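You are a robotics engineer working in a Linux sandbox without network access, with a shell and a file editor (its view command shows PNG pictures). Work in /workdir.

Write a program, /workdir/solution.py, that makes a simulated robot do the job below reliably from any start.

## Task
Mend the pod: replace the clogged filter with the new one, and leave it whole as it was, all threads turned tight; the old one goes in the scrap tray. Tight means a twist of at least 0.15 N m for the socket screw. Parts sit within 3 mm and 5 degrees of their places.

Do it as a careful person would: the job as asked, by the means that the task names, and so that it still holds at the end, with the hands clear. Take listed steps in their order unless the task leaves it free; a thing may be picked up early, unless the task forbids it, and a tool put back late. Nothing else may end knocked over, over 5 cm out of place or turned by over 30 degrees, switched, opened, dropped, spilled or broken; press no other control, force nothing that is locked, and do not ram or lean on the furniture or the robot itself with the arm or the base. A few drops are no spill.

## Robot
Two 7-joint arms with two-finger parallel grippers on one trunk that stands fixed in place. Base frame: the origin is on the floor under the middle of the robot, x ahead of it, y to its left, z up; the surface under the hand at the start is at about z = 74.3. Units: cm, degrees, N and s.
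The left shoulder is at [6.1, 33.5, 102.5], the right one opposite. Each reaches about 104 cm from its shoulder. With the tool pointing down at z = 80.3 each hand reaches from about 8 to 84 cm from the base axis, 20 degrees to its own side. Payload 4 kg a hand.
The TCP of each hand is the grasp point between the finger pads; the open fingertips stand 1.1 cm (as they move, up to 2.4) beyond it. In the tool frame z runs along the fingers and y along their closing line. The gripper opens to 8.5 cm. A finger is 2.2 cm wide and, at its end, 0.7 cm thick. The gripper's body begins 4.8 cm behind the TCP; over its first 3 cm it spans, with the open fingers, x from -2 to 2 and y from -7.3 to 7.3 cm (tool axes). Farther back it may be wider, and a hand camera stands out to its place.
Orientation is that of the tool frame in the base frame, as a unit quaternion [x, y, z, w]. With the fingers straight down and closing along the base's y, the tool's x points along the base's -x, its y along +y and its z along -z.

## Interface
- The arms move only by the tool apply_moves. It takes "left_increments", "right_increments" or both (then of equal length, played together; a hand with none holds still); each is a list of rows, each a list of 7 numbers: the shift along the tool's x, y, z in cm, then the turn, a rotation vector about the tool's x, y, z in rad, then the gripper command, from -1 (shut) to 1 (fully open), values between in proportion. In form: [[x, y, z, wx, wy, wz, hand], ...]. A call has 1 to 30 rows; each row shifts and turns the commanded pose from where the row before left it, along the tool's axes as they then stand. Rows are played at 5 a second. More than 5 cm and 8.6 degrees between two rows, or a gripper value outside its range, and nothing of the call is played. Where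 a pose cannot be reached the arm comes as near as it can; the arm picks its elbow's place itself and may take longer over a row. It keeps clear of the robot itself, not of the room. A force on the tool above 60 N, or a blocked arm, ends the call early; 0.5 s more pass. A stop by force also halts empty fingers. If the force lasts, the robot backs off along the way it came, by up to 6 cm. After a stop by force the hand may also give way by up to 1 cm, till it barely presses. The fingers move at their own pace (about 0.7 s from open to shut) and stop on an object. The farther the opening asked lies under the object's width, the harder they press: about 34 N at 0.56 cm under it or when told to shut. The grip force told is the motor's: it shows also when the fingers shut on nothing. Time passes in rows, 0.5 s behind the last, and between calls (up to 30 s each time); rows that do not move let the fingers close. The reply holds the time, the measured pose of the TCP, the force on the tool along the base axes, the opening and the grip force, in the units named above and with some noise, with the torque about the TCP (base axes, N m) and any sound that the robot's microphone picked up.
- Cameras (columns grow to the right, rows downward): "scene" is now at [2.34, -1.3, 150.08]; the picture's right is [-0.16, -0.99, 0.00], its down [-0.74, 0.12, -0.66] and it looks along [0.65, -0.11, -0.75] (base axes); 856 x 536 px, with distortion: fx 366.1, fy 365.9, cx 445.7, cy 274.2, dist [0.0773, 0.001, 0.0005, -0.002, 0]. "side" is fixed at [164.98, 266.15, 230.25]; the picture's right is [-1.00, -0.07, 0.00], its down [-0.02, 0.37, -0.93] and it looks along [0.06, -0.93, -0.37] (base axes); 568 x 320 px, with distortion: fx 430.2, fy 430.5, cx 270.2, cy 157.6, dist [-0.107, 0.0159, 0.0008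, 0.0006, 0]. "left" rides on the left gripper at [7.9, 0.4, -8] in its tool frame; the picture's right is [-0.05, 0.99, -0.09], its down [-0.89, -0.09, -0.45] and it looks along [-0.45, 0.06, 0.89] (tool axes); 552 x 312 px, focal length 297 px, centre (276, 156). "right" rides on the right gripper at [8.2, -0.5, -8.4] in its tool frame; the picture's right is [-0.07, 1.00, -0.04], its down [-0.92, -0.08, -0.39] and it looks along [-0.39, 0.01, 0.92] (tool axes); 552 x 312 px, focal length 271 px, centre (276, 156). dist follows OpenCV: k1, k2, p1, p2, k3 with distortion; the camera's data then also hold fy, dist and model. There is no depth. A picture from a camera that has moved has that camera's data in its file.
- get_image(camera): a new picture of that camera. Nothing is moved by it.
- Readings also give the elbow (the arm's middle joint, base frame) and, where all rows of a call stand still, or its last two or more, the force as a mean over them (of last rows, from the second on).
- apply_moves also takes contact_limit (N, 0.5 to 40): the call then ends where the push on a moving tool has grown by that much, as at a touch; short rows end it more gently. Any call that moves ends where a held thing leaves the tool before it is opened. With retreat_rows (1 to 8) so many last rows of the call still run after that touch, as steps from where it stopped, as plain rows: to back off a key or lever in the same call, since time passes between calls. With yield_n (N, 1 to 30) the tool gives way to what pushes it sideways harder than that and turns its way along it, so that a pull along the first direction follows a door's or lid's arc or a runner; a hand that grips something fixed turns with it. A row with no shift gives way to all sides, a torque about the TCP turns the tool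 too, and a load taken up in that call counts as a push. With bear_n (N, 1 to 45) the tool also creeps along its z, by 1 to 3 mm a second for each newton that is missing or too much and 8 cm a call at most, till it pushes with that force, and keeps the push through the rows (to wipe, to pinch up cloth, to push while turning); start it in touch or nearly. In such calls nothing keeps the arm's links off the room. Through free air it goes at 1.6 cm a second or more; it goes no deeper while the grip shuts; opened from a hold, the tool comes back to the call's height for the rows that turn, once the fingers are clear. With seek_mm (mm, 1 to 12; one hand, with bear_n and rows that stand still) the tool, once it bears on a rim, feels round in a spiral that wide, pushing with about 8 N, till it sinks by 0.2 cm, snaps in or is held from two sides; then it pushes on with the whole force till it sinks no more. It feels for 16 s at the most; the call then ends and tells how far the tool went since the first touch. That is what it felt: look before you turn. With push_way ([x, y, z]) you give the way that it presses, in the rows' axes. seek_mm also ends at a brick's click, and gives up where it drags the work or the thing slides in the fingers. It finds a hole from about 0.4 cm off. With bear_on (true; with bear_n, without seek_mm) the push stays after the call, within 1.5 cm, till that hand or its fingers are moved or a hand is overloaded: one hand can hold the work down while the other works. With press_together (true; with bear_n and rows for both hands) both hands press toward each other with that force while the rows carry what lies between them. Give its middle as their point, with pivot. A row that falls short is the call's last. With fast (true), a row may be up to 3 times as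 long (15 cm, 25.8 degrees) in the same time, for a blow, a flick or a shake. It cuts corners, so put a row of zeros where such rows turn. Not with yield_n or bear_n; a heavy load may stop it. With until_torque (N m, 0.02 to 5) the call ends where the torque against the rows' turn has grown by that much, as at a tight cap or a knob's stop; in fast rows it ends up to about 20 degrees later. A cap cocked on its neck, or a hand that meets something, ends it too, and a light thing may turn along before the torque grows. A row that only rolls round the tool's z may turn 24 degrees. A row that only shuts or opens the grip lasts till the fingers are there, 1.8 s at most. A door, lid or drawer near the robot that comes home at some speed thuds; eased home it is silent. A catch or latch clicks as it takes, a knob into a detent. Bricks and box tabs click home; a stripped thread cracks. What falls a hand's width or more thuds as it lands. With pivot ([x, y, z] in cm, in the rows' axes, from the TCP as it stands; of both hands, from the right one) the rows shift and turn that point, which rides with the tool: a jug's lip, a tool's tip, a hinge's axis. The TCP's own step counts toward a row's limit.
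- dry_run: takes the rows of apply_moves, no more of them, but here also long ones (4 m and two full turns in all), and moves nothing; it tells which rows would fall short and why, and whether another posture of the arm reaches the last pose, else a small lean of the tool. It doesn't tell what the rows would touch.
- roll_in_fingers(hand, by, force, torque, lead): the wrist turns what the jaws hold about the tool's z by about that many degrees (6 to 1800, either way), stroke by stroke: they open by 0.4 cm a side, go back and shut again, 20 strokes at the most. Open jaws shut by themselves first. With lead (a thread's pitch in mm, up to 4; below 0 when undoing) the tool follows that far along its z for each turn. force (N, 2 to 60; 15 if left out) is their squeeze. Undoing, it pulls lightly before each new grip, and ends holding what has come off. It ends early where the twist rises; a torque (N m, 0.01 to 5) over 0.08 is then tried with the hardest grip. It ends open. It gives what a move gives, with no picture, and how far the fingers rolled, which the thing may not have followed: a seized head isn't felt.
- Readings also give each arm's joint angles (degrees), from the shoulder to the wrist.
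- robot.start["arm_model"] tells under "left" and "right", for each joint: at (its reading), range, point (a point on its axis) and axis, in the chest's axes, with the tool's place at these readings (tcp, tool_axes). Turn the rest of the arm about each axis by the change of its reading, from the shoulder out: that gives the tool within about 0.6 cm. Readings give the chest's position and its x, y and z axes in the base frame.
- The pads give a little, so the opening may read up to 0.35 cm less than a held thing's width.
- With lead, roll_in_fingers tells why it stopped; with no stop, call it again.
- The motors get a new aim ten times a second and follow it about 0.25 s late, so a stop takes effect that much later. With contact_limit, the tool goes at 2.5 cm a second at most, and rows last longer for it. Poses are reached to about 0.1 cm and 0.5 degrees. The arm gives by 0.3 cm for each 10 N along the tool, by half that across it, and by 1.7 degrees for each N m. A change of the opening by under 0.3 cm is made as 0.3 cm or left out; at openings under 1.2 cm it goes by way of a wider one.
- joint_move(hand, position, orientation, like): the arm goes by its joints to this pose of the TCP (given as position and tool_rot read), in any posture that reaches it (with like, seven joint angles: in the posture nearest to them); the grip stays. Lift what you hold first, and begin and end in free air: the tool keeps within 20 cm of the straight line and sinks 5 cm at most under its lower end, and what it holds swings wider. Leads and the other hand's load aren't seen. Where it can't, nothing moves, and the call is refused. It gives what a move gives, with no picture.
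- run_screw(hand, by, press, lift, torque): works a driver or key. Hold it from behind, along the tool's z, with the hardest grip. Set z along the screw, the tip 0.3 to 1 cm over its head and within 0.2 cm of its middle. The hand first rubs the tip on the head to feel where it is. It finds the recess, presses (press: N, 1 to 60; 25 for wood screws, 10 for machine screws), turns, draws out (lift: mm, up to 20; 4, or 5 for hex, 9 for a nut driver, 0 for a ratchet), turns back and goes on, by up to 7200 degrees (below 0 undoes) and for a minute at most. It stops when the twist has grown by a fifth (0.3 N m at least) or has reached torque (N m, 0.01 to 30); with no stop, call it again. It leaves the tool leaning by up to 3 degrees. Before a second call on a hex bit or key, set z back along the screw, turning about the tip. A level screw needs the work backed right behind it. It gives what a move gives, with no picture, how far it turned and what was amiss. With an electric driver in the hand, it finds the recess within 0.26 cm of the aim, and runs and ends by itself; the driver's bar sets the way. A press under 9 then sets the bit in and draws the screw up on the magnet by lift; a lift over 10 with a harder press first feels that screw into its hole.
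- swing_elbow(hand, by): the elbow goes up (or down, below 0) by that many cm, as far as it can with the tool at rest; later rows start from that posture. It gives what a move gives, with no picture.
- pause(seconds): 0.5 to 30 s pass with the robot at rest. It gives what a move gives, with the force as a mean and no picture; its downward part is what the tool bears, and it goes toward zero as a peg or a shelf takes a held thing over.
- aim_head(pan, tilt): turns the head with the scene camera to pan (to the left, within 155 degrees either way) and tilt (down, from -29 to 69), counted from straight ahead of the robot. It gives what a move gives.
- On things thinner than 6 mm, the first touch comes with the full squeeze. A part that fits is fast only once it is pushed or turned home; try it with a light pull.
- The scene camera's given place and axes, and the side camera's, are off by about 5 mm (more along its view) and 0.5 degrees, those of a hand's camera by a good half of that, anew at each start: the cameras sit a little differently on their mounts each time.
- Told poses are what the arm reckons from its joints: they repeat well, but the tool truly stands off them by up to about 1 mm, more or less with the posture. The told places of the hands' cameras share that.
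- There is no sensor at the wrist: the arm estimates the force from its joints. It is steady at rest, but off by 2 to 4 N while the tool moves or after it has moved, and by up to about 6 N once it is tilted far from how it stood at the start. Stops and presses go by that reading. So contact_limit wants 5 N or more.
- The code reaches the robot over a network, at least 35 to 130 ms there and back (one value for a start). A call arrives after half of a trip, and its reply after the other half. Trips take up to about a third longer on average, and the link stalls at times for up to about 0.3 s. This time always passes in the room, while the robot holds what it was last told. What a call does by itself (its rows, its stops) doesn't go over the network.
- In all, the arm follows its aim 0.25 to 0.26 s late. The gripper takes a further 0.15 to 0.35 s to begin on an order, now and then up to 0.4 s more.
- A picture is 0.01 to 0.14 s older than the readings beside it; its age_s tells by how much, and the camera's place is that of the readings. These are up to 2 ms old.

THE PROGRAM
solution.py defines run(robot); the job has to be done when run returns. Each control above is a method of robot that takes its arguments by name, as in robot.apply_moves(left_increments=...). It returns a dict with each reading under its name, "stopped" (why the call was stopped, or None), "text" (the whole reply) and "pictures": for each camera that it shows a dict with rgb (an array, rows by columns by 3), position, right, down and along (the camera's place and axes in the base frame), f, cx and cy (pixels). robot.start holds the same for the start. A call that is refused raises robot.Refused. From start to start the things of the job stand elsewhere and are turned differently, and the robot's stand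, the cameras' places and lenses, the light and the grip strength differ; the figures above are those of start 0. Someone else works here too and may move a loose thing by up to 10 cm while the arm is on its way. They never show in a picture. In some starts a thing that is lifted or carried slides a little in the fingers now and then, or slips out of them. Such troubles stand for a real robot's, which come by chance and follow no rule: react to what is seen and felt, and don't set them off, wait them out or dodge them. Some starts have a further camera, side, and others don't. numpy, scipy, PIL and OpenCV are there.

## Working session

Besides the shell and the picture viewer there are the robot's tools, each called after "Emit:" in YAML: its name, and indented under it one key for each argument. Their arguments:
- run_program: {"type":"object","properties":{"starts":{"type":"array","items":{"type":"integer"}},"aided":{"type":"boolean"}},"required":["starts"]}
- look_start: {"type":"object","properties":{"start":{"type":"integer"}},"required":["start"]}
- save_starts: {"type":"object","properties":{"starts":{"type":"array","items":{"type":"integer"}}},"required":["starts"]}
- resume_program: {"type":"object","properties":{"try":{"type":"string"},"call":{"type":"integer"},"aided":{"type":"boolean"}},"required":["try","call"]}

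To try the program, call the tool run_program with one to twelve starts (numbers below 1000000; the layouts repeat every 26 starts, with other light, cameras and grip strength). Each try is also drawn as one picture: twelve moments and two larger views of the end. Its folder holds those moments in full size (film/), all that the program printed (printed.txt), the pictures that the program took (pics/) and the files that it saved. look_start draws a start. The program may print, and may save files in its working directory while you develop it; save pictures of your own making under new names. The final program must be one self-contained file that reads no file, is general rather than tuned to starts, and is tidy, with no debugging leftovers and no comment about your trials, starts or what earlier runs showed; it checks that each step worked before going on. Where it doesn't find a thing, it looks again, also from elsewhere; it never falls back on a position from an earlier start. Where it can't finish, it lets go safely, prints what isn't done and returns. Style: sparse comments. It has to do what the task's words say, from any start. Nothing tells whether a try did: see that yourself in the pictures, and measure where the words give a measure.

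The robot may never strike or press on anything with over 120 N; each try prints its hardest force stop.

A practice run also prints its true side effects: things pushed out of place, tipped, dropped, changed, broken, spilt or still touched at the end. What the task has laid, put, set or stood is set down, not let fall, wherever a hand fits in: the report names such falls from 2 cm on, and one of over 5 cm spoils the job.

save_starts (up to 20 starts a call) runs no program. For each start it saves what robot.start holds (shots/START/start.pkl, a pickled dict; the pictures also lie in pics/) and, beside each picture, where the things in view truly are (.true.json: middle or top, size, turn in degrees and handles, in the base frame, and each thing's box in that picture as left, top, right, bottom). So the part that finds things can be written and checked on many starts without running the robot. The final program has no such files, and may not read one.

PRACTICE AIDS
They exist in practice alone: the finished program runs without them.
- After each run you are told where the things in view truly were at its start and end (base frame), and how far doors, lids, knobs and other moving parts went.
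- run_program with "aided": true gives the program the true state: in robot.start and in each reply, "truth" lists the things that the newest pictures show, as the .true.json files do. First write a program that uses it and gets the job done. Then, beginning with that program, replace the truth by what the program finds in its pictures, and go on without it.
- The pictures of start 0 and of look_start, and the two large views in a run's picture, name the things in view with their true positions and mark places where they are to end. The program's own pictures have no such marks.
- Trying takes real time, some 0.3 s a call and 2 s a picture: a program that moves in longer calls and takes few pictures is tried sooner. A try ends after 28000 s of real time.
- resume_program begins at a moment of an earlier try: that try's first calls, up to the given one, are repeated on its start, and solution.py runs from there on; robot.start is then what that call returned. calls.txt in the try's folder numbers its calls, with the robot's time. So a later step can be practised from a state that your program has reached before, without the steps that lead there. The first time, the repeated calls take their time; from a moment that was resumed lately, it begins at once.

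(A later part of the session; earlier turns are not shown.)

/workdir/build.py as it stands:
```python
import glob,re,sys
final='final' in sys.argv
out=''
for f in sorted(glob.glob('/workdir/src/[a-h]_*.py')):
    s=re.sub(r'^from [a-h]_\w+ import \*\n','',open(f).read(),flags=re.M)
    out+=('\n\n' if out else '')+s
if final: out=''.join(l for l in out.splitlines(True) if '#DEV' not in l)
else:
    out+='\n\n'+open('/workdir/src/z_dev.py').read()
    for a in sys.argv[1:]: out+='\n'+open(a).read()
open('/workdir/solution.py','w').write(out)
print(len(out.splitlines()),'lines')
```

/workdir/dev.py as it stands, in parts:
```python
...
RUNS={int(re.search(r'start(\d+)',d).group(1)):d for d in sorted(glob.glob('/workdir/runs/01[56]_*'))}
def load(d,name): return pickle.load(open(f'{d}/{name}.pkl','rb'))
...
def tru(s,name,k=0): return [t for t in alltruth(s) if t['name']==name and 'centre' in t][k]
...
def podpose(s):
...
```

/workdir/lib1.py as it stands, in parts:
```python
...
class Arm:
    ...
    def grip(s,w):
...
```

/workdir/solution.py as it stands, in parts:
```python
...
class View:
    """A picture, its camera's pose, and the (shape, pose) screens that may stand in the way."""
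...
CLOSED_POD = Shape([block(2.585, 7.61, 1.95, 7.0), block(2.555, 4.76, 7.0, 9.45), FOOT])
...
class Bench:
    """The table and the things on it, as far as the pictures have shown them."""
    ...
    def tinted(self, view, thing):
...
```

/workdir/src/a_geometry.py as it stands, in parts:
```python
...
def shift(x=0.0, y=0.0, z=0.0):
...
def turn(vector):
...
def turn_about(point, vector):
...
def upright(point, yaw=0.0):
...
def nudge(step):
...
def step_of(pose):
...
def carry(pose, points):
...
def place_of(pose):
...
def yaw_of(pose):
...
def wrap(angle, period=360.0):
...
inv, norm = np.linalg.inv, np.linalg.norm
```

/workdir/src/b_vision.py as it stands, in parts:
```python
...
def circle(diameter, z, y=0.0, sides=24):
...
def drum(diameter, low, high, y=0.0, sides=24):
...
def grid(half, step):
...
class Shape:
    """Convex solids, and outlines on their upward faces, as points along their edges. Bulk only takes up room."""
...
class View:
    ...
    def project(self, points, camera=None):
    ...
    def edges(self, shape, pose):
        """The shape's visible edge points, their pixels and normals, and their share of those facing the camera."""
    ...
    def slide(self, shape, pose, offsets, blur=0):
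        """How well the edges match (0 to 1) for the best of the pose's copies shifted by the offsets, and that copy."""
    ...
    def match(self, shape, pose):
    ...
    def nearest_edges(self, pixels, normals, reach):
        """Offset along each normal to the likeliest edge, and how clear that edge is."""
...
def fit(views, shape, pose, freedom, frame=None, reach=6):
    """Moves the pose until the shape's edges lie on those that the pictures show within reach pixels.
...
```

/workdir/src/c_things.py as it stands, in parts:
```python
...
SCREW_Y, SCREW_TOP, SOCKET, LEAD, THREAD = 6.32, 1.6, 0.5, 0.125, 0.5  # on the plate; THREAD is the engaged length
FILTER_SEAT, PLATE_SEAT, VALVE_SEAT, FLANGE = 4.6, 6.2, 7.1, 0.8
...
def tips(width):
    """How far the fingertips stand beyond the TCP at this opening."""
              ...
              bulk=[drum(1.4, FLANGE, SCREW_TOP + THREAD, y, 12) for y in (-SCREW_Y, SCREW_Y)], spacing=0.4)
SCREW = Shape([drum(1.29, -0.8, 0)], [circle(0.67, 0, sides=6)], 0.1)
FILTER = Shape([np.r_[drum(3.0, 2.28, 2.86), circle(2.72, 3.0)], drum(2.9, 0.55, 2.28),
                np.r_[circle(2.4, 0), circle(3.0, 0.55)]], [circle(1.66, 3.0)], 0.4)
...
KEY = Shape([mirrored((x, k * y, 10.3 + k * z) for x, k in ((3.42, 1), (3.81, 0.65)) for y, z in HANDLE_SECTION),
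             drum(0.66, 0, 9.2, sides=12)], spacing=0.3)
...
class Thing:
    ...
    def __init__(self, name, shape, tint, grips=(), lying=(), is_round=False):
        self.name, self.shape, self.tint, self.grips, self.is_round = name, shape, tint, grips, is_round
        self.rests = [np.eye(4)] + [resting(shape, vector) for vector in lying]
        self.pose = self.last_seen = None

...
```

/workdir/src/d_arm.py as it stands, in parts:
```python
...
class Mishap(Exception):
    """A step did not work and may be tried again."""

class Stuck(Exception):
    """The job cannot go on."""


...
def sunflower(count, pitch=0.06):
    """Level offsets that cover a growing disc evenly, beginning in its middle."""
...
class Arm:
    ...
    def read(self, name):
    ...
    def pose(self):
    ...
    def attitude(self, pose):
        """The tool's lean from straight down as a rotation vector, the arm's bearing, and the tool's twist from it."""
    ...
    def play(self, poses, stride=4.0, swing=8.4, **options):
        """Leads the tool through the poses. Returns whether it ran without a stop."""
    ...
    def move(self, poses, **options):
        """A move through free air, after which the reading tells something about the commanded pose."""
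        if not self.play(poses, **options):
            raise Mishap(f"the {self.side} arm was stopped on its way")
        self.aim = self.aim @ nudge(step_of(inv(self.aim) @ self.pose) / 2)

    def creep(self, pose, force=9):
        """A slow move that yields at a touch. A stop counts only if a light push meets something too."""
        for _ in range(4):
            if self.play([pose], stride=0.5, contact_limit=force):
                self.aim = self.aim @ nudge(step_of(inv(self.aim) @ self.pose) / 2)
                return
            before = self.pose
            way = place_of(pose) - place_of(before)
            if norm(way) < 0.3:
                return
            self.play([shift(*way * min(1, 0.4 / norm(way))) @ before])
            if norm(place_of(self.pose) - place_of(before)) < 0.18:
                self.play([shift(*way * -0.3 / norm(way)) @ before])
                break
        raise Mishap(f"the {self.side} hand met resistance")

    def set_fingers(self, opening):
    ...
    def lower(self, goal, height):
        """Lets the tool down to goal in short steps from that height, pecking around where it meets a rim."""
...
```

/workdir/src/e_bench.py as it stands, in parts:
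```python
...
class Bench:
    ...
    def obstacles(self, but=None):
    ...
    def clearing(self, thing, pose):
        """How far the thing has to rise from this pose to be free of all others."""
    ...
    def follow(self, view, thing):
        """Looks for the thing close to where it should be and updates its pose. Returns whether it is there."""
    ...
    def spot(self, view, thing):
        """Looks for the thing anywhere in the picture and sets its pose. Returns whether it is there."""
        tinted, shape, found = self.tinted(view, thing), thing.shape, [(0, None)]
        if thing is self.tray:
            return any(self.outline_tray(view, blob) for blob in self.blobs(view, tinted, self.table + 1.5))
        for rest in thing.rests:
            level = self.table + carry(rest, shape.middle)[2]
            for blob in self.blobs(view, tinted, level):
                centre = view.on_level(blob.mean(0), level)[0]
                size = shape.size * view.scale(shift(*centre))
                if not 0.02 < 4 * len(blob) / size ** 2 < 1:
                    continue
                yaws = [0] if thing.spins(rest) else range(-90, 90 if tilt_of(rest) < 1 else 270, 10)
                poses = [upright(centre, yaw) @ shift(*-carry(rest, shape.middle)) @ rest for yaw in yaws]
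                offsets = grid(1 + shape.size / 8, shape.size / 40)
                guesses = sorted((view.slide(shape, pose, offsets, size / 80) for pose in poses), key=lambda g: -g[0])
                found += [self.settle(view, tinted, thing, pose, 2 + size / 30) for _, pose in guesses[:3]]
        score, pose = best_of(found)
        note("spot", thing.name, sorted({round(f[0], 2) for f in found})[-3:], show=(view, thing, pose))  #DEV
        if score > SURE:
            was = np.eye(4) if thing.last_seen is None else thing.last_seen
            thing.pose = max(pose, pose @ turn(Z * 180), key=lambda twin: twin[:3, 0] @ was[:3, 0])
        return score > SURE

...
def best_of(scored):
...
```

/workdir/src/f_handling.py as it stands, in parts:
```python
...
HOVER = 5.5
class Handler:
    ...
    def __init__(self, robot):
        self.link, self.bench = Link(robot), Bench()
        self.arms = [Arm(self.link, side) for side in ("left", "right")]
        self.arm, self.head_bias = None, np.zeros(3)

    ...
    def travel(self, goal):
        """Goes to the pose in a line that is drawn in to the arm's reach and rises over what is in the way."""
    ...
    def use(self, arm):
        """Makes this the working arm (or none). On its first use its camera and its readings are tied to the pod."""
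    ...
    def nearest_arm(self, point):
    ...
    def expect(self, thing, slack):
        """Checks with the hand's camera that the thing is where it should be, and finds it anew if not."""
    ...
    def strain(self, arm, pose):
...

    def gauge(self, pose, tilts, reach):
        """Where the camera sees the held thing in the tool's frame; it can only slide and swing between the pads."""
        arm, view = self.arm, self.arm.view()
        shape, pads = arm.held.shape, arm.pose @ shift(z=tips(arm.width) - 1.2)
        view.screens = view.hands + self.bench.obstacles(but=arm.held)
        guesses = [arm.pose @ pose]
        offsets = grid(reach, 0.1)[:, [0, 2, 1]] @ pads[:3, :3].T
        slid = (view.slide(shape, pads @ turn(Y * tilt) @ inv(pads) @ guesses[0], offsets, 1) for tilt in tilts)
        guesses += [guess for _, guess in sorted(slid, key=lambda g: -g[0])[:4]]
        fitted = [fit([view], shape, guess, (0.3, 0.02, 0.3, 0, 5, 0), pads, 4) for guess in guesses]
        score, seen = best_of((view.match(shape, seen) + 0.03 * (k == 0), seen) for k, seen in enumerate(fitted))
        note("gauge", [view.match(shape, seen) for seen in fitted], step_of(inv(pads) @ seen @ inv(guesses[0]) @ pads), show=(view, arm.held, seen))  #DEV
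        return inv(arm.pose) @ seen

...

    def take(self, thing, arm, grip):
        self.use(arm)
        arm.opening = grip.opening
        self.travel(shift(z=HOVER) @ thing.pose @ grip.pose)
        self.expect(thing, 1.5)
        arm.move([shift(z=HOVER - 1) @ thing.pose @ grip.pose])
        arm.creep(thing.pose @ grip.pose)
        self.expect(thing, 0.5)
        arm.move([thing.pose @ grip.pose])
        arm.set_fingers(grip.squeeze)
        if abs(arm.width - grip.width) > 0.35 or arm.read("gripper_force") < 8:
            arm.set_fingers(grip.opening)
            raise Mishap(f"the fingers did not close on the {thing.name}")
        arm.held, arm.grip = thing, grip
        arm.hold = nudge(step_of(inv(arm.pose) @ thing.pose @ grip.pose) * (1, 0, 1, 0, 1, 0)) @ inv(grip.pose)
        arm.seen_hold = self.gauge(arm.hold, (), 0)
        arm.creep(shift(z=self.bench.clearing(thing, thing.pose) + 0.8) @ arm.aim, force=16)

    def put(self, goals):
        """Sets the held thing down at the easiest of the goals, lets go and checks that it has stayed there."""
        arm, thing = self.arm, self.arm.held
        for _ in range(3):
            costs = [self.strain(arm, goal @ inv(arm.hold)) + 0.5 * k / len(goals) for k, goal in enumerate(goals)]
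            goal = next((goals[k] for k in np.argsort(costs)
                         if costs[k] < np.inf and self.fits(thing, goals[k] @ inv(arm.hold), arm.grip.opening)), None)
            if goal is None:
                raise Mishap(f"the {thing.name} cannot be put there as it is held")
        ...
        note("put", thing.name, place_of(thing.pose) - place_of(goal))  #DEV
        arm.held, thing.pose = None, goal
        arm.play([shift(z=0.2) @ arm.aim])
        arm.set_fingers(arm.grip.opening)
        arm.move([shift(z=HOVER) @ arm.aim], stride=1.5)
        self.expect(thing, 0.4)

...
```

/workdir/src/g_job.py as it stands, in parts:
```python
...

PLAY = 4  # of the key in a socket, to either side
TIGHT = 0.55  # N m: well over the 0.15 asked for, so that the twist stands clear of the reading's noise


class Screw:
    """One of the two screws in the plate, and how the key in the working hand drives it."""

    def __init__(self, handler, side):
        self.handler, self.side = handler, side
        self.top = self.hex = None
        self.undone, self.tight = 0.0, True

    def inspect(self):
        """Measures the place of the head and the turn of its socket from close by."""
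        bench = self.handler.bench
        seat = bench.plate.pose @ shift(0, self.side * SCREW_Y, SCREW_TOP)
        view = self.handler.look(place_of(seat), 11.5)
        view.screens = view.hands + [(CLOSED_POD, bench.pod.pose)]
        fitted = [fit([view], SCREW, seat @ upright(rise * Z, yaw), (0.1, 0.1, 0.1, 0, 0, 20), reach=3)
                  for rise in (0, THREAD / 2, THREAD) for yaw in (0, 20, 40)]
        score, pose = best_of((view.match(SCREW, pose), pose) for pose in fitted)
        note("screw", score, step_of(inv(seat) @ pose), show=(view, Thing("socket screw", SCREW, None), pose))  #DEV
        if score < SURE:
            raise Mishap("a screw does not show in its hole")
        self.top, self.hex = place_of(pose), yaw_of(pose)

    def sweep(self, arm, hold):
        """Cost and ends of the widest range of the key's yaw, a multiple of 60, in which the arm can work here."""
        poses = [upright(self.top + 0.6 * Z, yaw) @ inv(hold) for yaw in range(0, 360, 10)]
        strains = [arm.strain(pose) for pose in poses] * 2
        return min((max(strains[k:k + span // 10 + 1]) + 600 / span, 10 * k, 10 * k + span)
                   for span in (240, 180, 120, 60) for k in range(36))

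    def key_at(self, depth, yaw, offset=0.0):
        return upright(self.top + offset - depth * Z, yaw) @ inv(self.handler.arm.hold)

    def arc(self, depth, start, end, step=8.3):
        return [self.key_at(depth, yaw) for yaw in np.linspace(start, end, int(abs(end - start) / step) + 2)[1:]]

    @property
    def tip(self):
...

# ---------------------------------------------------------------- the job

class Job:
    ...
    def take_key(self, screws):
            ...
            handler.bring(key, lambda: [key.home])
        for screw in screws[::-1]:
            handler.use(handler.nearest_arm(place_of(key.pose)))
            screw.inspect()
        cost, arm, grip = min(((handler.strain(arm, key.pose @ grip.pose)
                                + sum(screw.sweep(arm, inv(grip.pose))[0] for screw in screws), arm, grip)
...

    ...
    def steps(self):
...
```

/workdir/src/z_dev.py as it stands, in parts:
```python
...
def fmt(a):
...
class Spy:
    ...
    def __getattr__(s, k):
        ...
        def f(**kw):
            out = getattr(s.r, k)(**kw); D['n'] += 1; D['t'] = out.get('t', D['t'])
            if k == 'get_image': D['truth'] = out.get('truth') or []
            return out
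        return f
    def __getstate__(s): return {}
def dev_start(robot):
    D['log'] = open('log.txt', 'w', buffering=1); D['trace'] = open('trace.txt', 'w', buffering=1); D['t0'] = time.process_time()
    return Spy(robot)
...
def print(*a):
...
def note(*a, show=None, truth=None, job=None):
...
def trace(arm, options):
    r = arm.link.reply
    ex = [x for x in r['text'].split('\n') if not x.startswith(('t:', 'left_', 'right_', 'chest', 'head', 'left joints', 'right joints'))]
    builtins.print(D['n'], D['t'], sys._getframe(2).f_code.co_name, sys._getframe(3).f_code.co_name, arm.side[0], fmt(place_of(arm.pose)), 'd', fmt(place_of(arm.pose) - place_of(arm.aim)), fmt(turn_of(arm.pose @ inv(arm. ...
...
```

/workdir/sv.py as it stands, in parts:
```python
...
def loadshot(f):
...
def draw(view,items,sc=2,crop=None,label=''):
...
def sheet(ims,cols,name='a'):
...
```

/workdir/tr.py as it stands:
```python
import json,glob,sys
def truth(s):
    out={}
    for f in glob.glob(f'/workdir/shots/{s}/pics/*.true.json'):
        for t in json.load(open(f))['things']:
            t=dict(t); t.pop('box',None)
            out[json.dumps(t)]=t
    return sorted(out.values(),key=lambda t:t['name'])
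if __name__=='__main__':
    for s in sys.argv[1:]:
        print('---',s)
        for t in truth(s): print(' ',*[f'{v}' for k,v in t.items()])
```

View /workdir/pics/a.png

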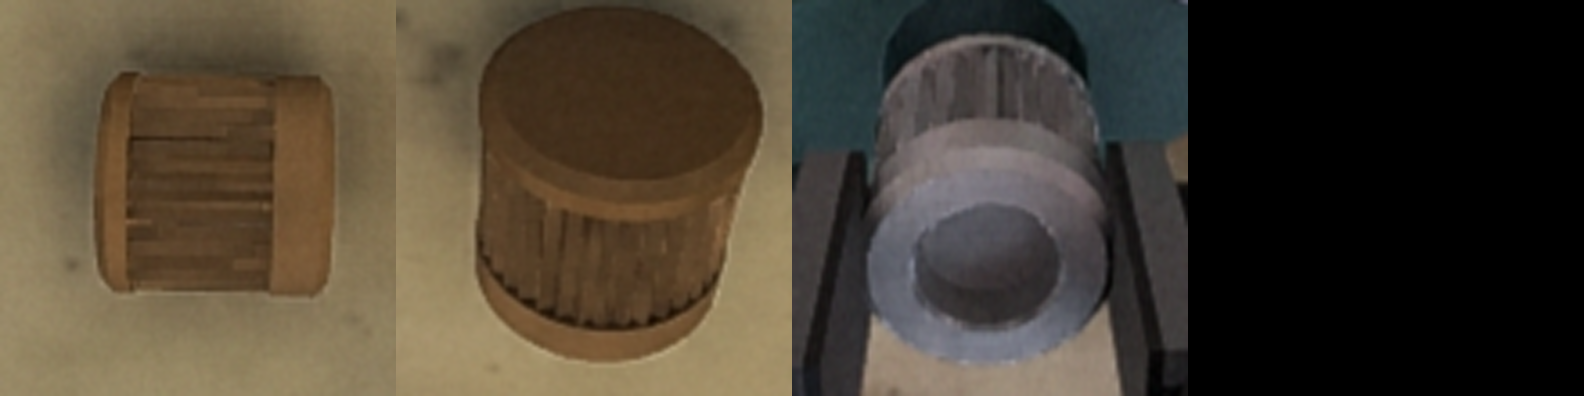

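```bash
cd /workdir && cat > df.py <<'EOF'
from sv import *
from scipy.spatial import cKDTree
np.set_printoptions(suppress=True,precision=2,linewidth=170)
def dimfit(make,dims,free,groups,reach=(3,2,2,1.5,1.5,1.5,1.2,1.2)):
    for g in groups: g.setdefault('state',np.zeros(6))
    for R in reach:
        S=make(**dims); dP=[]
        for k in free:
            d=dict(dims); d[k]+=1e-4; S2=make(**d)
            j=cKDTree(S2.points).query(S.points)[1]; q=(S2.points[j]-S.points)*1e4; q[norm(q,axis=1)>5]=0; dP.append(q)
        tree=cKDTree(S.points); H=np.eye(len(free))*300; b=np.zeros(len(free)); keep=[]; rs=[]
        for g in groups:
            sc=np.array(g['freedom'],float); fr=np.flatnonzero(sc); st=g['state']; v=g['view']
            pts,px,n,_=v.edges(S,g['pose']@nudge(st))
            off,cl=v.nearest_edges(px,n,R); idx=tree.query(pts)[1]
            f=lambda s,P:(v.project(carry(g['pose']@nudge(s),P))*n).sum(1); f0=f(st,pts)
            A=np.stack([(f(st,pts+q[idx]*1e-4)-f0)*1e4 for q in dP],1); B=np.stack([(f(st+np.eye(6)[i]*sc[i]*1e-3,pts)-f0)*1e3 for i in fr],1)
            r=-off; w=cl/(1+(off/(0.5*R))**2)**2; rs.append(v.match(S,g['pose']@nudge(st)))
            BB=inv((B.T*w)@B+np.eye(len(fr))); AB=(A.T*w)@B; gb=B.T@(w*r)+st[fr]/sc[fr]
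            H+=(A.T*w)@A-AB@BB@AB.T; b+=A.T@(w*r)-AB@BB@gb; keep.append((g,BB,AB,gb,fr,sc))
        dd=-np.linalg.solve(H,b)
        for k,x in zip(free,dd): dims[k]+=x
        for g,BB,AB,gb,fr,sc in keep: g['state'][fr]+=-BB@(gb+AB.T@dd)*sc[fr]
    print('match',np.round(np.mean(rs),3),{k:round(float(dims[k]),3) for k in free}); return dims
def shots(pattern,name,kinds):
    for f in sorted(glob.glob(f'/workdir/runs/{pattern}/s[0-9]*.pkl')):
        D=pickle.load(open(f,'rb'))
        if name in D['name'] and D['text'].startswith(kinds) and D['pose'] is not None:
            D=loadshot(f); D['file']=f; yield D
EOF
cat > t1.py <<'EOF'
from df import *
def make(D,t0,t1,Dt,Dp,b1,b0,Db,bore): return Shape([np.r_[drum(D,t0,t1),circle(Dt,3.0)],drum(Dp,b1,t0),np.r_[circle(Db,0),drum(D,b0,b1)]],[circle(bore,3.0)],0.4)
G=[]
for D in shots('017*','filter',('gauge','follow')):
    T=[t for t in D['truth'] if t['name']==D['name'] and 'centre' in t]
    if T and T[0]['tilt']==0: G.append(dict(view=D['view'],pose=shift(*T[0]['centre'])@shift(-0.07,0,-1.5-0.17),freedom=(.02,.02,.01,.1,.1,0)))
print(len(G))
dims=dict(D=2.96,t0=2.28,t1=2.88,Dt=2.76,Dp=2.8,b1=0.5,b0=0.27,Db=2.45,bore=1.64)
dimfit(make,dims,['D','t0','t1','Dt','Dp','b1','b0','bore'],G); print(np.mean([g['state'] for g in G],0),np.std([g['state'] for g in G],0))
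S=make(**dims); sheet([draw(g['view'],[(S,g['pose']@nudge(g['state']))],3.5,(330,400)) for g in G[2:14:3]],4)
EOF
python3 t1.py
```

```text
31
match 0.655 {'D': 3.006, 't0': 2.328, 't1': 2.934, 'Dt': 2.735, 'Dp': 2.897, 'b1': 0.509, 'b0': 0.263, 'bore': 1.659}
[-0.01 -0.    0.    0.01 -0.01  0.  ] [0.02 0.02 0.   0.02 0.02 0.  ]
```

View /workdir/pics/a.png

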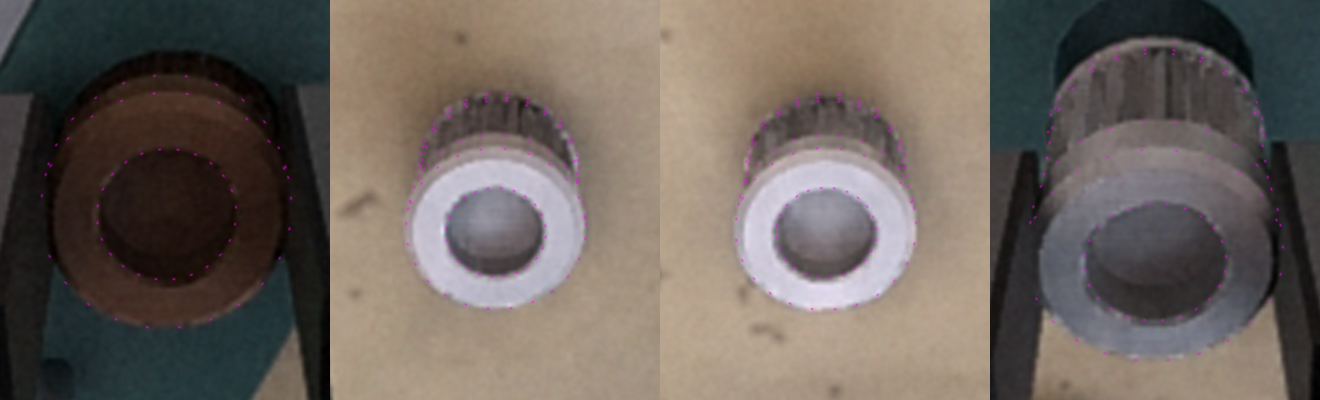

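```bash
cd /workdir && cat > t1.py <<'EOF'
from df import *
from c_things import *
F2=Shape([np.r_[drum(3.0,2.3,2.82),circle(2.64,3.0)],drum(2.84,.5,2.3),np.r_[circle(2.46,0),drum(3.0,.27,.5)]],[circle(1.65,3.0)],0.4)
for S in (FILTER,F2):
  R=[]
  for D in shots('017*','filter',('gauge',)):
    T=[t for t in D['truth'] if t['name']==D['name'] and 'centre' in t]; v=D['view']
    if T and T[0]['tilt']==0:
        P=shift(*T[0]['centre'])@shift(-0.07,0,-1.5-0.17); pads=v.hands[0][1]@shift(z=1.2)
        a=fit([v],S,P,(0.02,0.02,0.3,0,0.2,0),pads,4); b=fit([v],S,P,(0.3,0.02,0.3,0,5,0),pads,4)
        R.append(np.r_[v.match(S,a),step_of(inv(pads)@a@inv(P)@pads)[[0,2,4]],v.match(S,b),step_of(inv(pads)@b@inv(P)@pads)[[0,2,4]]])
  print(np.array(R))
EOF
python3 t1.py
```

```text
[[ 0.72  0.01  0.01 -0.02  0.72  0.03 -0.   -1.93]
 [ 0.67 -0.   -0.03  0.    0.72 -0.   -0.03  2.36]
 [ 0.6  -0.   -0.16  0.01  0.6  -0.03 -0.11  0.42]
 [ 0.5   0.    0.05 -0.01  0.55  0.07 -0.03  0.91]
 [ 0.57  0.   -0.09 -0.01  0.57  0.01 -0.11 -0.39]
 [ 0.52 -0.   -0.07  0.    0.55  0.05 -0.13  1.22]
 [ 0.57 -0.   -0.16 -0.01  0.55 -0.04 -0.1  -0.73]
 [ 0.5   0.   -0.04  0.01  0.55  0.04 -0.1   1.2 ]
 [ 0.58  0.   -0.26 -0.01  0.59  0.04 -0.3  -0.19]
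 [ 0.54  0.    0.    0.01  0.56  0.03 -0.03  0.94]]
[[ 0.66  0.    0.04 -0.    0.73  0.13 -0.15 -1.23]
 [ 0.68  0.01 -0.05  0.01  0.69  0.09 -0.17 -0.26]
 [ 0.57  0.   -0.2  -0.01  0.58  0.07 -0.29  0.03]
 [ 0.51  0.01  0.05  0.02  0.58  0.14 -0.14  0.83]
 [ 0.54  0.01 -0.12 -0.04  0.54  0.1  -0.26 -1.73]
 [ 0.54  0.01 -0.08  0.01  0.58  0.11 -0.22  0.53]
 [ 0.55  0.01 -0.18 -0.01  0.54  0.   -0.19 -1.62]
 [ 0.52  0.01 -0.05  0.05  0.58  0.09 -0.17  0.96]
 [ 0.55  0.01 -0.28 -0.04  0.56  0.06 -0.35 -0.8 ]
 [ 0.54  0.01 -0.01  0.03  0.6   0.09 -0.12  0.57]]
```

```bash
cd /workdir && cat > t1.py <<'EOF'
from df import *
from c_things import *
F2=Shape([np.r_[drum(3.0,2.3,2.82),circle(2.64,3.0)],drum(2.84,.5,2.3),np.r_[circle(2.46,0),drum(3.0,.27,.5)]],[circle(1.65,3.0)],0.4)
for name,SS in (('filter',(FILTER,F2)),('key',(KEY,))):
 for S in SS:
  R=[]
  for D in shots('017*6',name,('gauge',)):
    v=D['view']; tool=v.hands[0][1]; pads=tool@shift(z=1.2)
    if D['text'].split(']')[0].count('.')==1:
        ref=inv(tool)@fit([v],S,D['was'],(0.1,0.05,0.1,0,0.5,0),pads,4); continue
    P=tool@ref
    a=fit([v],S,P,(0.005,0.02,0.3,0,0.05,0),pads,3); b=fit([v],S,P,(0.3,0.02,0.3,0,5,0),pads,3)
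    R.append(np.r_[v.match(S,P),v.match(S,a),step_of(inv(pads)@a@inv(P)@pads)[[0,2,4]],v.match(S,b),step_of(inv(pads)@b@inv(P)@pads)[[0,2,4]]])
  R=np.array(R); R=R[R[:,0]>.3]; print(len(R)); print(np.array([R.min(0),R.max(0),R.std(0)])); print((R[:,5]-R[:,1]).max())
EOF
python3 t1.py
```

```text
21
[[ 0.39  0.49 -0.   -0.03 -0.    0.5  -0.02 -0.16 -0.93]
 [ 0.63  0.68  0.    0.07  0.    0.7   0.16  0.02  2.42]
 [ 0.06  0.05  0.    0.03  0.    0.05  0.04  0.04  0.81]]
0.06707533137601673
21
[[ 0.44  0.48  0.   -0.03 -0.    0.56  0.08 -0.29 -1.37]
 [ 0.65  0.68  0.    0.07  0.    0.69  0.2  -0.1   1.23]
 [ 0.05  0.04  0.    0.03  0.    0.03  0.03  0.04  0.72]]
0.10342525518182716
8
[[ 0.47  0.64  0.   -0.06 -0.01  0.65  0.02 -0.13 -0.61]
 [ 0.72  0.73  0.    0.03 -0.    0.73  0.05 -0.02 -0.03]
 [ 0.08  0.03  0.    0.04  0.    0.03  0.01  0.04  0.2 ]]
0.01861977538965154
```

```bash
cd /workdir && cp -r src src_v1 && python3 - <<'EOF'
import re
p='src/g_job.py'; s=open(p).read()
a=s.index('PLAY = 4'); b=s.index('# ---------------------------------------------------------------- the job')
new='''PLAY = 4  # of the key in a socket, to either side
TIGHT = 0.5  # N m: well over the 0.15 asked for, so that the twist stands clear of the reading's noise
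CLEAR = -1.2


class Screw:
    """A screw in the plate and how the held key drives it. Depths are those of the key's tip under the head's top."""

    def __init__(self, handler, side):
        self.handler, self.side = handler, side
        self.rise, self.offset = 0.0, np.zeros(3)
        self.free = self.tight = False
        self.start = self.end = self.flats = None

    @property
    def top(self):
        return carry(self.handler.bench.pod.pose, (0, self.side * SCREW_Y, PLATE_SEAT + SCREW_TOP + self.rise))

    @property
    def depth(self):
        return self.top[2] - self.handler.bench.key.pose[2, 3]

    def key_at(self, depth, yaw, aside=0.0):
        return upright(self.top + self.offset + aside - depth * Z, yaw) @ inv(self.handler.arm.hold)

    def arc(self, depth, start, end, aside=0.0, step=8.35):
        return [self.key_at(depth, yaw, aside) for yaw in np.linspace(start, end, int(abs(end - start) / step) + 2)[1:]]

    def sweep(self, arm, hold):
        """Cost and ends of the best range of the key's yaw, a multiple of 60, in which the arm can work here."""
        strains = [arm.strain(upright(self.top + 0.6 * Z, yaw) @ inv(hold)) for yaw in range(0, 360, 10)] * 2
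        return min((max(strains[k:k + span // 10 + 1]) + 600 / span, 10 * k, 10 * k + span)
                   for span in (240, 180, 120, 60) for k in range(36))

    def feel(self, depth, aside):
        """How far above this depth the key's tip meets something."""
        arm, above = self.handler.arm, self.key_at(-0.7, self.start, aside)
        for push in (0.35, 0.7, 1.05):
            arm.play([above, self.key_at(depth + push, self.start, aside)], stride=0.5)
            error = depth - self.depth
            if error + push > 0.2:
                arm.move([above])
                return error
        raise Mishap("the key does not meet the pod")

    def approach(self, way):
        """Brings the key over the screw and feels how far its head stands above the plate."""
        handler, arm = self.handler, self.handler.arm
        front = -handler.bench.pod.pose[:3, 0]
        for _ in range(6):
            cost, *ends = self.sweep(arm, arm.hold)
            if cost == np.inf:
                raise Mishap("the key cannot be turned as it is held")
            self.start, self.end = ends[::way]
            handler.travel(self.key_at(-2, self.start, 1.6 * front))
            if not handler.check_hold():
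                arm.hold = arm.hold @ shift(z=-self.feel(SCREW_TOP + self.rise - FLANGE, 1.6 * front))
                rise = self.rise + self.feel(0, 0.42 * front)
                note("approach", self.start, self.end, self.rise, rise, truth=(arm.held, arm.pose @ arm.hold))  #DEV
                if -0.15 < rise < THREAD + 0.2:
                    self.rise = rise
                    return
        raise Mishap("a screw's head is not felt where it should be")

    def seat(self, way):
        """Pecks at the head, turning a little, until the key drops into the socket. Returns the key's yaw.

        While the socket's flats are not known, each peck turns by a sixth in the direction that loosens.
        """
        arm = self.handler.arm
        for k, aside in enumerate(chain(sunflower(0 if self.flats is None else 8), sunflower(48))):
            if k % 8 == 2:
                self.approach(way)
            if self.flats is not None and k < 8:
                middle = self.start + wrap(self.flats - self.start - 20 * way, 60) + 20 * way
                first, last = middle - 8 * way, middle + 8 * way
            else:
                first, last = sorted((self.start - 3 * way, self.start + 63 * way))
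            self.swing(self.key_at(CLEAR, first, aside))
            arm.play([self.key_at(-0.3, first, aside), self.key_at(SOCKET + 0.05, first, aside),
                      *self.arc(SOCKET + 0.05, first, last, aside)], stride=0.5 if k == 0 else 1, until_torque=1.0)
            note("peck", k, last - first, self.depth, aside[:2], (place_of(arm.pose) - place_of(arm.aim))[:2])  #DEV
            if self.depth > 0.6 * SOCKET:
                self.offset = self.offset + aside
                return last
            self.draw_out(last - PLAY * np.sign(last - first))
        raise Mishap("the key does not go into the socket")

    def swing(self, pose):
        """Turns the lifted key about its shaft to that pose, by the way that the wrist allows."""
        arm = self.handler.arm
        angle = arm.attitude(pose)[2] - arm.attitude(arm.aim)[2]
        angle += wrap(yaw_of(pose @ arm.hold) - yaw_of(arm.aim @ arm.hold) - angle)
        tip = place_of(pose @ arm.hold)
        arm.move([turn_about(tip, Z * back) @ pose for back in np.linspace(-angle, 0, int(abs(angle) / 15) + 2)[1:]],
                 swing=16, stride=8, fast=True)

    def draw_out(self, yaw):
        for twist in (0, 5, -5, 10, -10):
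            self.handler.arm.play([self.key_at(self.depth, yaw + twist), self.key_at(CLEAR, yaw + twist)], stride=0.7)
            if self.depth < CLEAR + 0.4:
                return
        raise Mishap("the key jams in the socket")

    def advance(self, angle):
        self.rise = np.clip(self.rise + angle / 360 * LEAD, min(self.rise, 0), max(self.rise, THREAD))

    def undo(self):
        """Turns the screw out of its thread, and on until its head rises no more. It stays in its hole in the plate."""
        self.tight = False
        self.approach(1)
        for _ in range(3):
            angle = 360 * (max(THREAD - self.rise, 0) / LEAD + 0.75)
            while angle > 0:
                yaw = self.seat(1)
                if not self.handler.arm.play(self.arc(SOCKET + 0.05, yaw, self.end + PLAY)):
                    raise Mishap("the key could not be turned")
                note("stroke", self.depth, self.rise, self.handler.arm.read("contact_force"), self.handler.arm.read("ft_torque"))  #DEV
                self.draw_out(self.end)
                self.advance(self.end - yaw)
                self.flats, angle = self.end, angle - (self.end - yaw)
            self.approach(-1)
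            if self.rise > THREAD - 0.12:
                self.free, self.flats = True, None
                return
        raise Mishap("a screw does not come out")

    def wind(self, yaw):
        """One stroke that tightens, in small steps. Returns whether the screw held against the key."""
        arm = self.handler.arm
        idle = [arm.read("ft_torque")[2]]
        for step in np.array_split(np.arange(self.end - PLAY, yaw, 8)[::-1], (yaw - self.end + 20) // 16):
            arm.play([self.key_at(SOCKET + 0.2, angle) for angle in step])
            loaded = arm.read("ft_torque")[2]
            if loaded - min(np.median(idle), 0.2) > TIGHT:
                arm.play([self.key_at(SOCKET + 0.1, step[-1] + PLAY + 2)])
                note("eased", loaded, arm.read("ft_torque")[2], idle)  #DEV
                if loaded - arm.read("ft_torque")[2] > TIGHT - 0.15:
                    self.draw_out(step[-1] + PLAY + 2)
                    return True
            idle.append(loaded)
        note("wind", self.depth, self.rise, idle)  #DEV
        self.draw_out(self.end)
        self.advance(self.end - yaw)
        self.flats = self.end
        return False

    def tighten(self):
        """Turns the screw in until it holds against the key, and checks that its head is down on the plate."""
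        self.free = False
        self.approach(-1)
        holds = any(self.wind(self.seat(-1)) for _ in range(8 * 360 // (self.start - self.end)))
        self.flats = None
        self.approach(1)
        self.tight = holds and self.rise < 0.15
        if not self.tight:
            self.undo()
            raise Mishap("a screw did not run down tight")


'''
s=s[:a]+new+s[b:]
s=s.replace('''        for screw in screws[::-1]:
            handler.use(handler.nearest_arm(place_of(key.pose)))
            screw.inspect()
''','')
open(p,'w').write(s)

p='src/d_arm.py'; s=open(p).read()
s=s.replace('''        if not self.play(poses, **options):
            raise Mishap(f"the {self.side} arm was stopped on its way")
        self.aim = self.aim @ nudge(step_of(inv(self.aim) @ self.pose) / 2)
''','''        whole = self.play(poses, **options)
        lag = step_of(inv(self.aim) @ self.pose)
        if not whole or norm(lag[:3]) > 0.7:
            raise Mishap(f"the {self.side} arm was stopped on its way")
        self.aim = self.aim @ nudge(lag / 2)
''')
open(p,'w').write(s)

p='src/c_things.py'; s=open(p).read()
s=s.replace('''SCREW = Shape([drum(1.29, -0.8, 0)], [circle(0.67, 0, sides=6)], 0.1)
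''','')
s=s.replace("self.pose = self.last_seen = None","self.pose = self.last_seen = self.origin = None")
open(p,'w').write(s)

p='src/e_bench.py'; s=open(p).read()
s=s.replace('''        for rest in thing.rests:
            level =''','''        if thing.origin is not None:
            thing.pose = thing.origin
            if self.follow(view, thing):
                return True
            thing.pose = None
        for rest in thing.rests:
            level =''')
open(p,'w').write(s)

p='src/f_handling.py'; s=open(p).read()
a=s.index('    def gauge('); b=s.index('    def take(')
s=s[:a]+'''    def held_view(self):
        """The hand's view of what it holds, and a frame between the pads."""
        view = self.arm.view()
        view.screens = view.hands + self.bench.obstacles(but=self.arm.held)
        return view, self.arm.pose @ shift(z=tips(self.arm.width) - 1.2)

    def check_hold(self):
        """Corrects the hold if the thing has sunk or swung between the pads. Returns whether it has."""
        arm, shape = self.arm, self.arm.held.shape
        view, pads = self.held_view()
        was = arm.pose @ arm.seen_hold
        sunk = view.slide(shape, was, np.arange(-0.2, 1.5, 0.05)[:, None] * -Z, 1)[1]
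        sunk = [fit([view], shape, guess, (0.01, 0.01, 0.3, 0, 0, 0), reach=3) for guess in (was, sunk)]
        offsets = grid(1.2, 0.1)[:, [0, 2, 1]] @ pads[:3, :3].T
        swung = sorted((view.slide(shape, pads @ turn(Y * tilt) @ inv(pads) @ was, offsets, 1)
                        for tilt in range(-45, 46, 5)), key=lambda guess: -guess[0])
        swung = [fit([view], shape, guess, (0.3, 0.02, 0.3, 0, 5, 0), pads, 4) for _, guess in swung[:4]]
        score, seen = best_of([(view.match(shape, pose) + 0.1, pose) for pose in sunk]
                              + [(view.match(shape, pose), pose) for pose in swung])
        slid = norm(carry(seen - was, shape.core), axis=1).max() > 0.12
        note("SLID" if slid else "gauge", [view.match(shape, p) for p in sunk + swung], step_of(inv(pads) @ seen @ inv(was) @ pads)[[0, 2, 4]], show=(view, arm.held, seen))  #DEV
        if slid:
            arm.hold, arm.seen_hold = inv(arm.pose) @ seen @ inv(arm.seen_hold) @ arm.hold, inv(arm.pose) @ seen
            note("hold", truth=(arm.held, arm.pose @ arm.hold))  #DEV
        return slid

'''+s[b:]
s=s.replace('''        arm.seen_hold = self.gauge(arm.hold, (), 0)
        arm.creep(shift(z=self.bench.clearing(thing, thing.pose) + 0.8) @ arm.aim, force=16)
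''','''        view, pads = self.held_view()
        arm.seen_hold = inv(arm.pose) @ fit([view], thing.shape, arm.pose @ arm.hold, (0.1, 0.05, 0.1, 0, 0.5, 0), pads, 4)
        note("taken", arm.width, arm.read("gripper_force"), show=(view, thing, arm.pose @ arm.hold))  #DEV
        thing.origin, start = thing.pose, arm.aim
        lifted = shift(z=self.bench.clearing(thing, thing.pose) + 0.8) @ start
        for _ in range(3):
            with suppress(Resistance):
                return arm.creep(lifted, force=16)
        arm.lower(start, 0.3)
        self.release(thing.origin)
        raise Fast(f"the {thing.name} does not come away")

    def release(self, place):
        arm = self.arm
        arm.held.pose, arm.held = place, None
        arm.play([shift(z=0.2) @ arm.aim])
        arm.set_fingers(arm.grip.opening)
        arm.move([shift(z=HOVER) @ arm.aim], stride=1.5)
''')
s=s.replace('''        arm.held, thing.pose = None, goal
        arm.play([shift(z=0.2) @ arm.aim])
        arm.set_fingers(arm.grip.opening)
        arm.move([shift(z=HOVER) @ arm.aim], stride=1.5)
        self.expect(thing, 0.4)''','''        self.release(goal)
        self.expect(thing, 0.4)''')
s=s.replace("self.arm, self.head_bias = None, np.zeros(3)","self.arm = None")
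open(p,'w').write(s)

p='src/d_arm.py'; s=open(p).read()
s=s.replace('''class Stuck(Exception):''','''class Resistance(Mishap):
    """The hand met something on a slow move."""


class Fast(Mishap):
    """A thing could not be lifted."""


class Stuck(Exception):''')
s=s.replace('raise Mishap(f"the {self.side} hand met resistance")','raise Resistance(f"the {self.side} hand met resistance")')
open(p,'w').write(s)

p='src/z_dev.py'; s=open(p).read()
s=s.replace("D['truth'] = out.get('truth') or []","""
                D['truth'] = out.get('truth') or []
                builtins.print(D['n'], D['t'], *[f"| {t['name'].split()[-2][:3]}{t['name'].split()[-1][:3]} {fmt(t['centre'])} y{t['yaw']} t{t.get('tilt')}" for t in D['truth'] if 'centre' in t], file=D['tru'])""").replace("if k == 'get_image': \n","if k == 'get_image':\n")
s=s.replace("D['t0'] = time","D['tru'] = open('truth.txt', 'w', buffering=1); D['t0'] = time")
s=s.replace("'left joints', 'right joints'))","'left joints', 'right joints', 'stops so far'))")
open(p,'w').write(s)
EOF
python3 build.py && python3 -c "import solution"
```

```text
1419 lines
```

```bash
cd /workdir && cat > t1.py <<'EOF'
import dev
from dev import RUNS,load,tru,podpose,sheet
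import solution as S
from solution import *
S.note=lambda *a,**k:0
ims=[]
for s in (0,3,13,14,15,10):
    b=Bench(); v=View(load(RUNS[s],'scene')['pic']); P=podpose(s); b.pod.pose=P; b.table=P[2,3]
    seen = fit([v], CLOSED_POD, v.slide(CLOSED_POD, P, grid(3.5, 0.2))[1], (1, 1, 0, 0, 0, 0), reach=2); v.camera=P@inv(seen)@v.camera
    t=b.tinted(v,b.new); im=np.ascontiguousarray(v.rgb[...,::-1]); im[t>0]=im[t>0]*[.6,1,.6]+[0,0,0]
    c=v.project(np.array([tru(s,'new filter')['centre']]))[0]; cv2.circle(im,(int(c[0]),int(c[1])),16,(0,0,255))
    c=v.project(place_of(P)[None])[0]
    ims.append(cv2.resize(cv2.getRectSubPix(im,(300,230),(float(c[0]),float(c[1]-30))),None,fx=1.5,fy=1.5))
sheet(ims,3)
EOF
python3 t1.py
```

```text
(no output)
```

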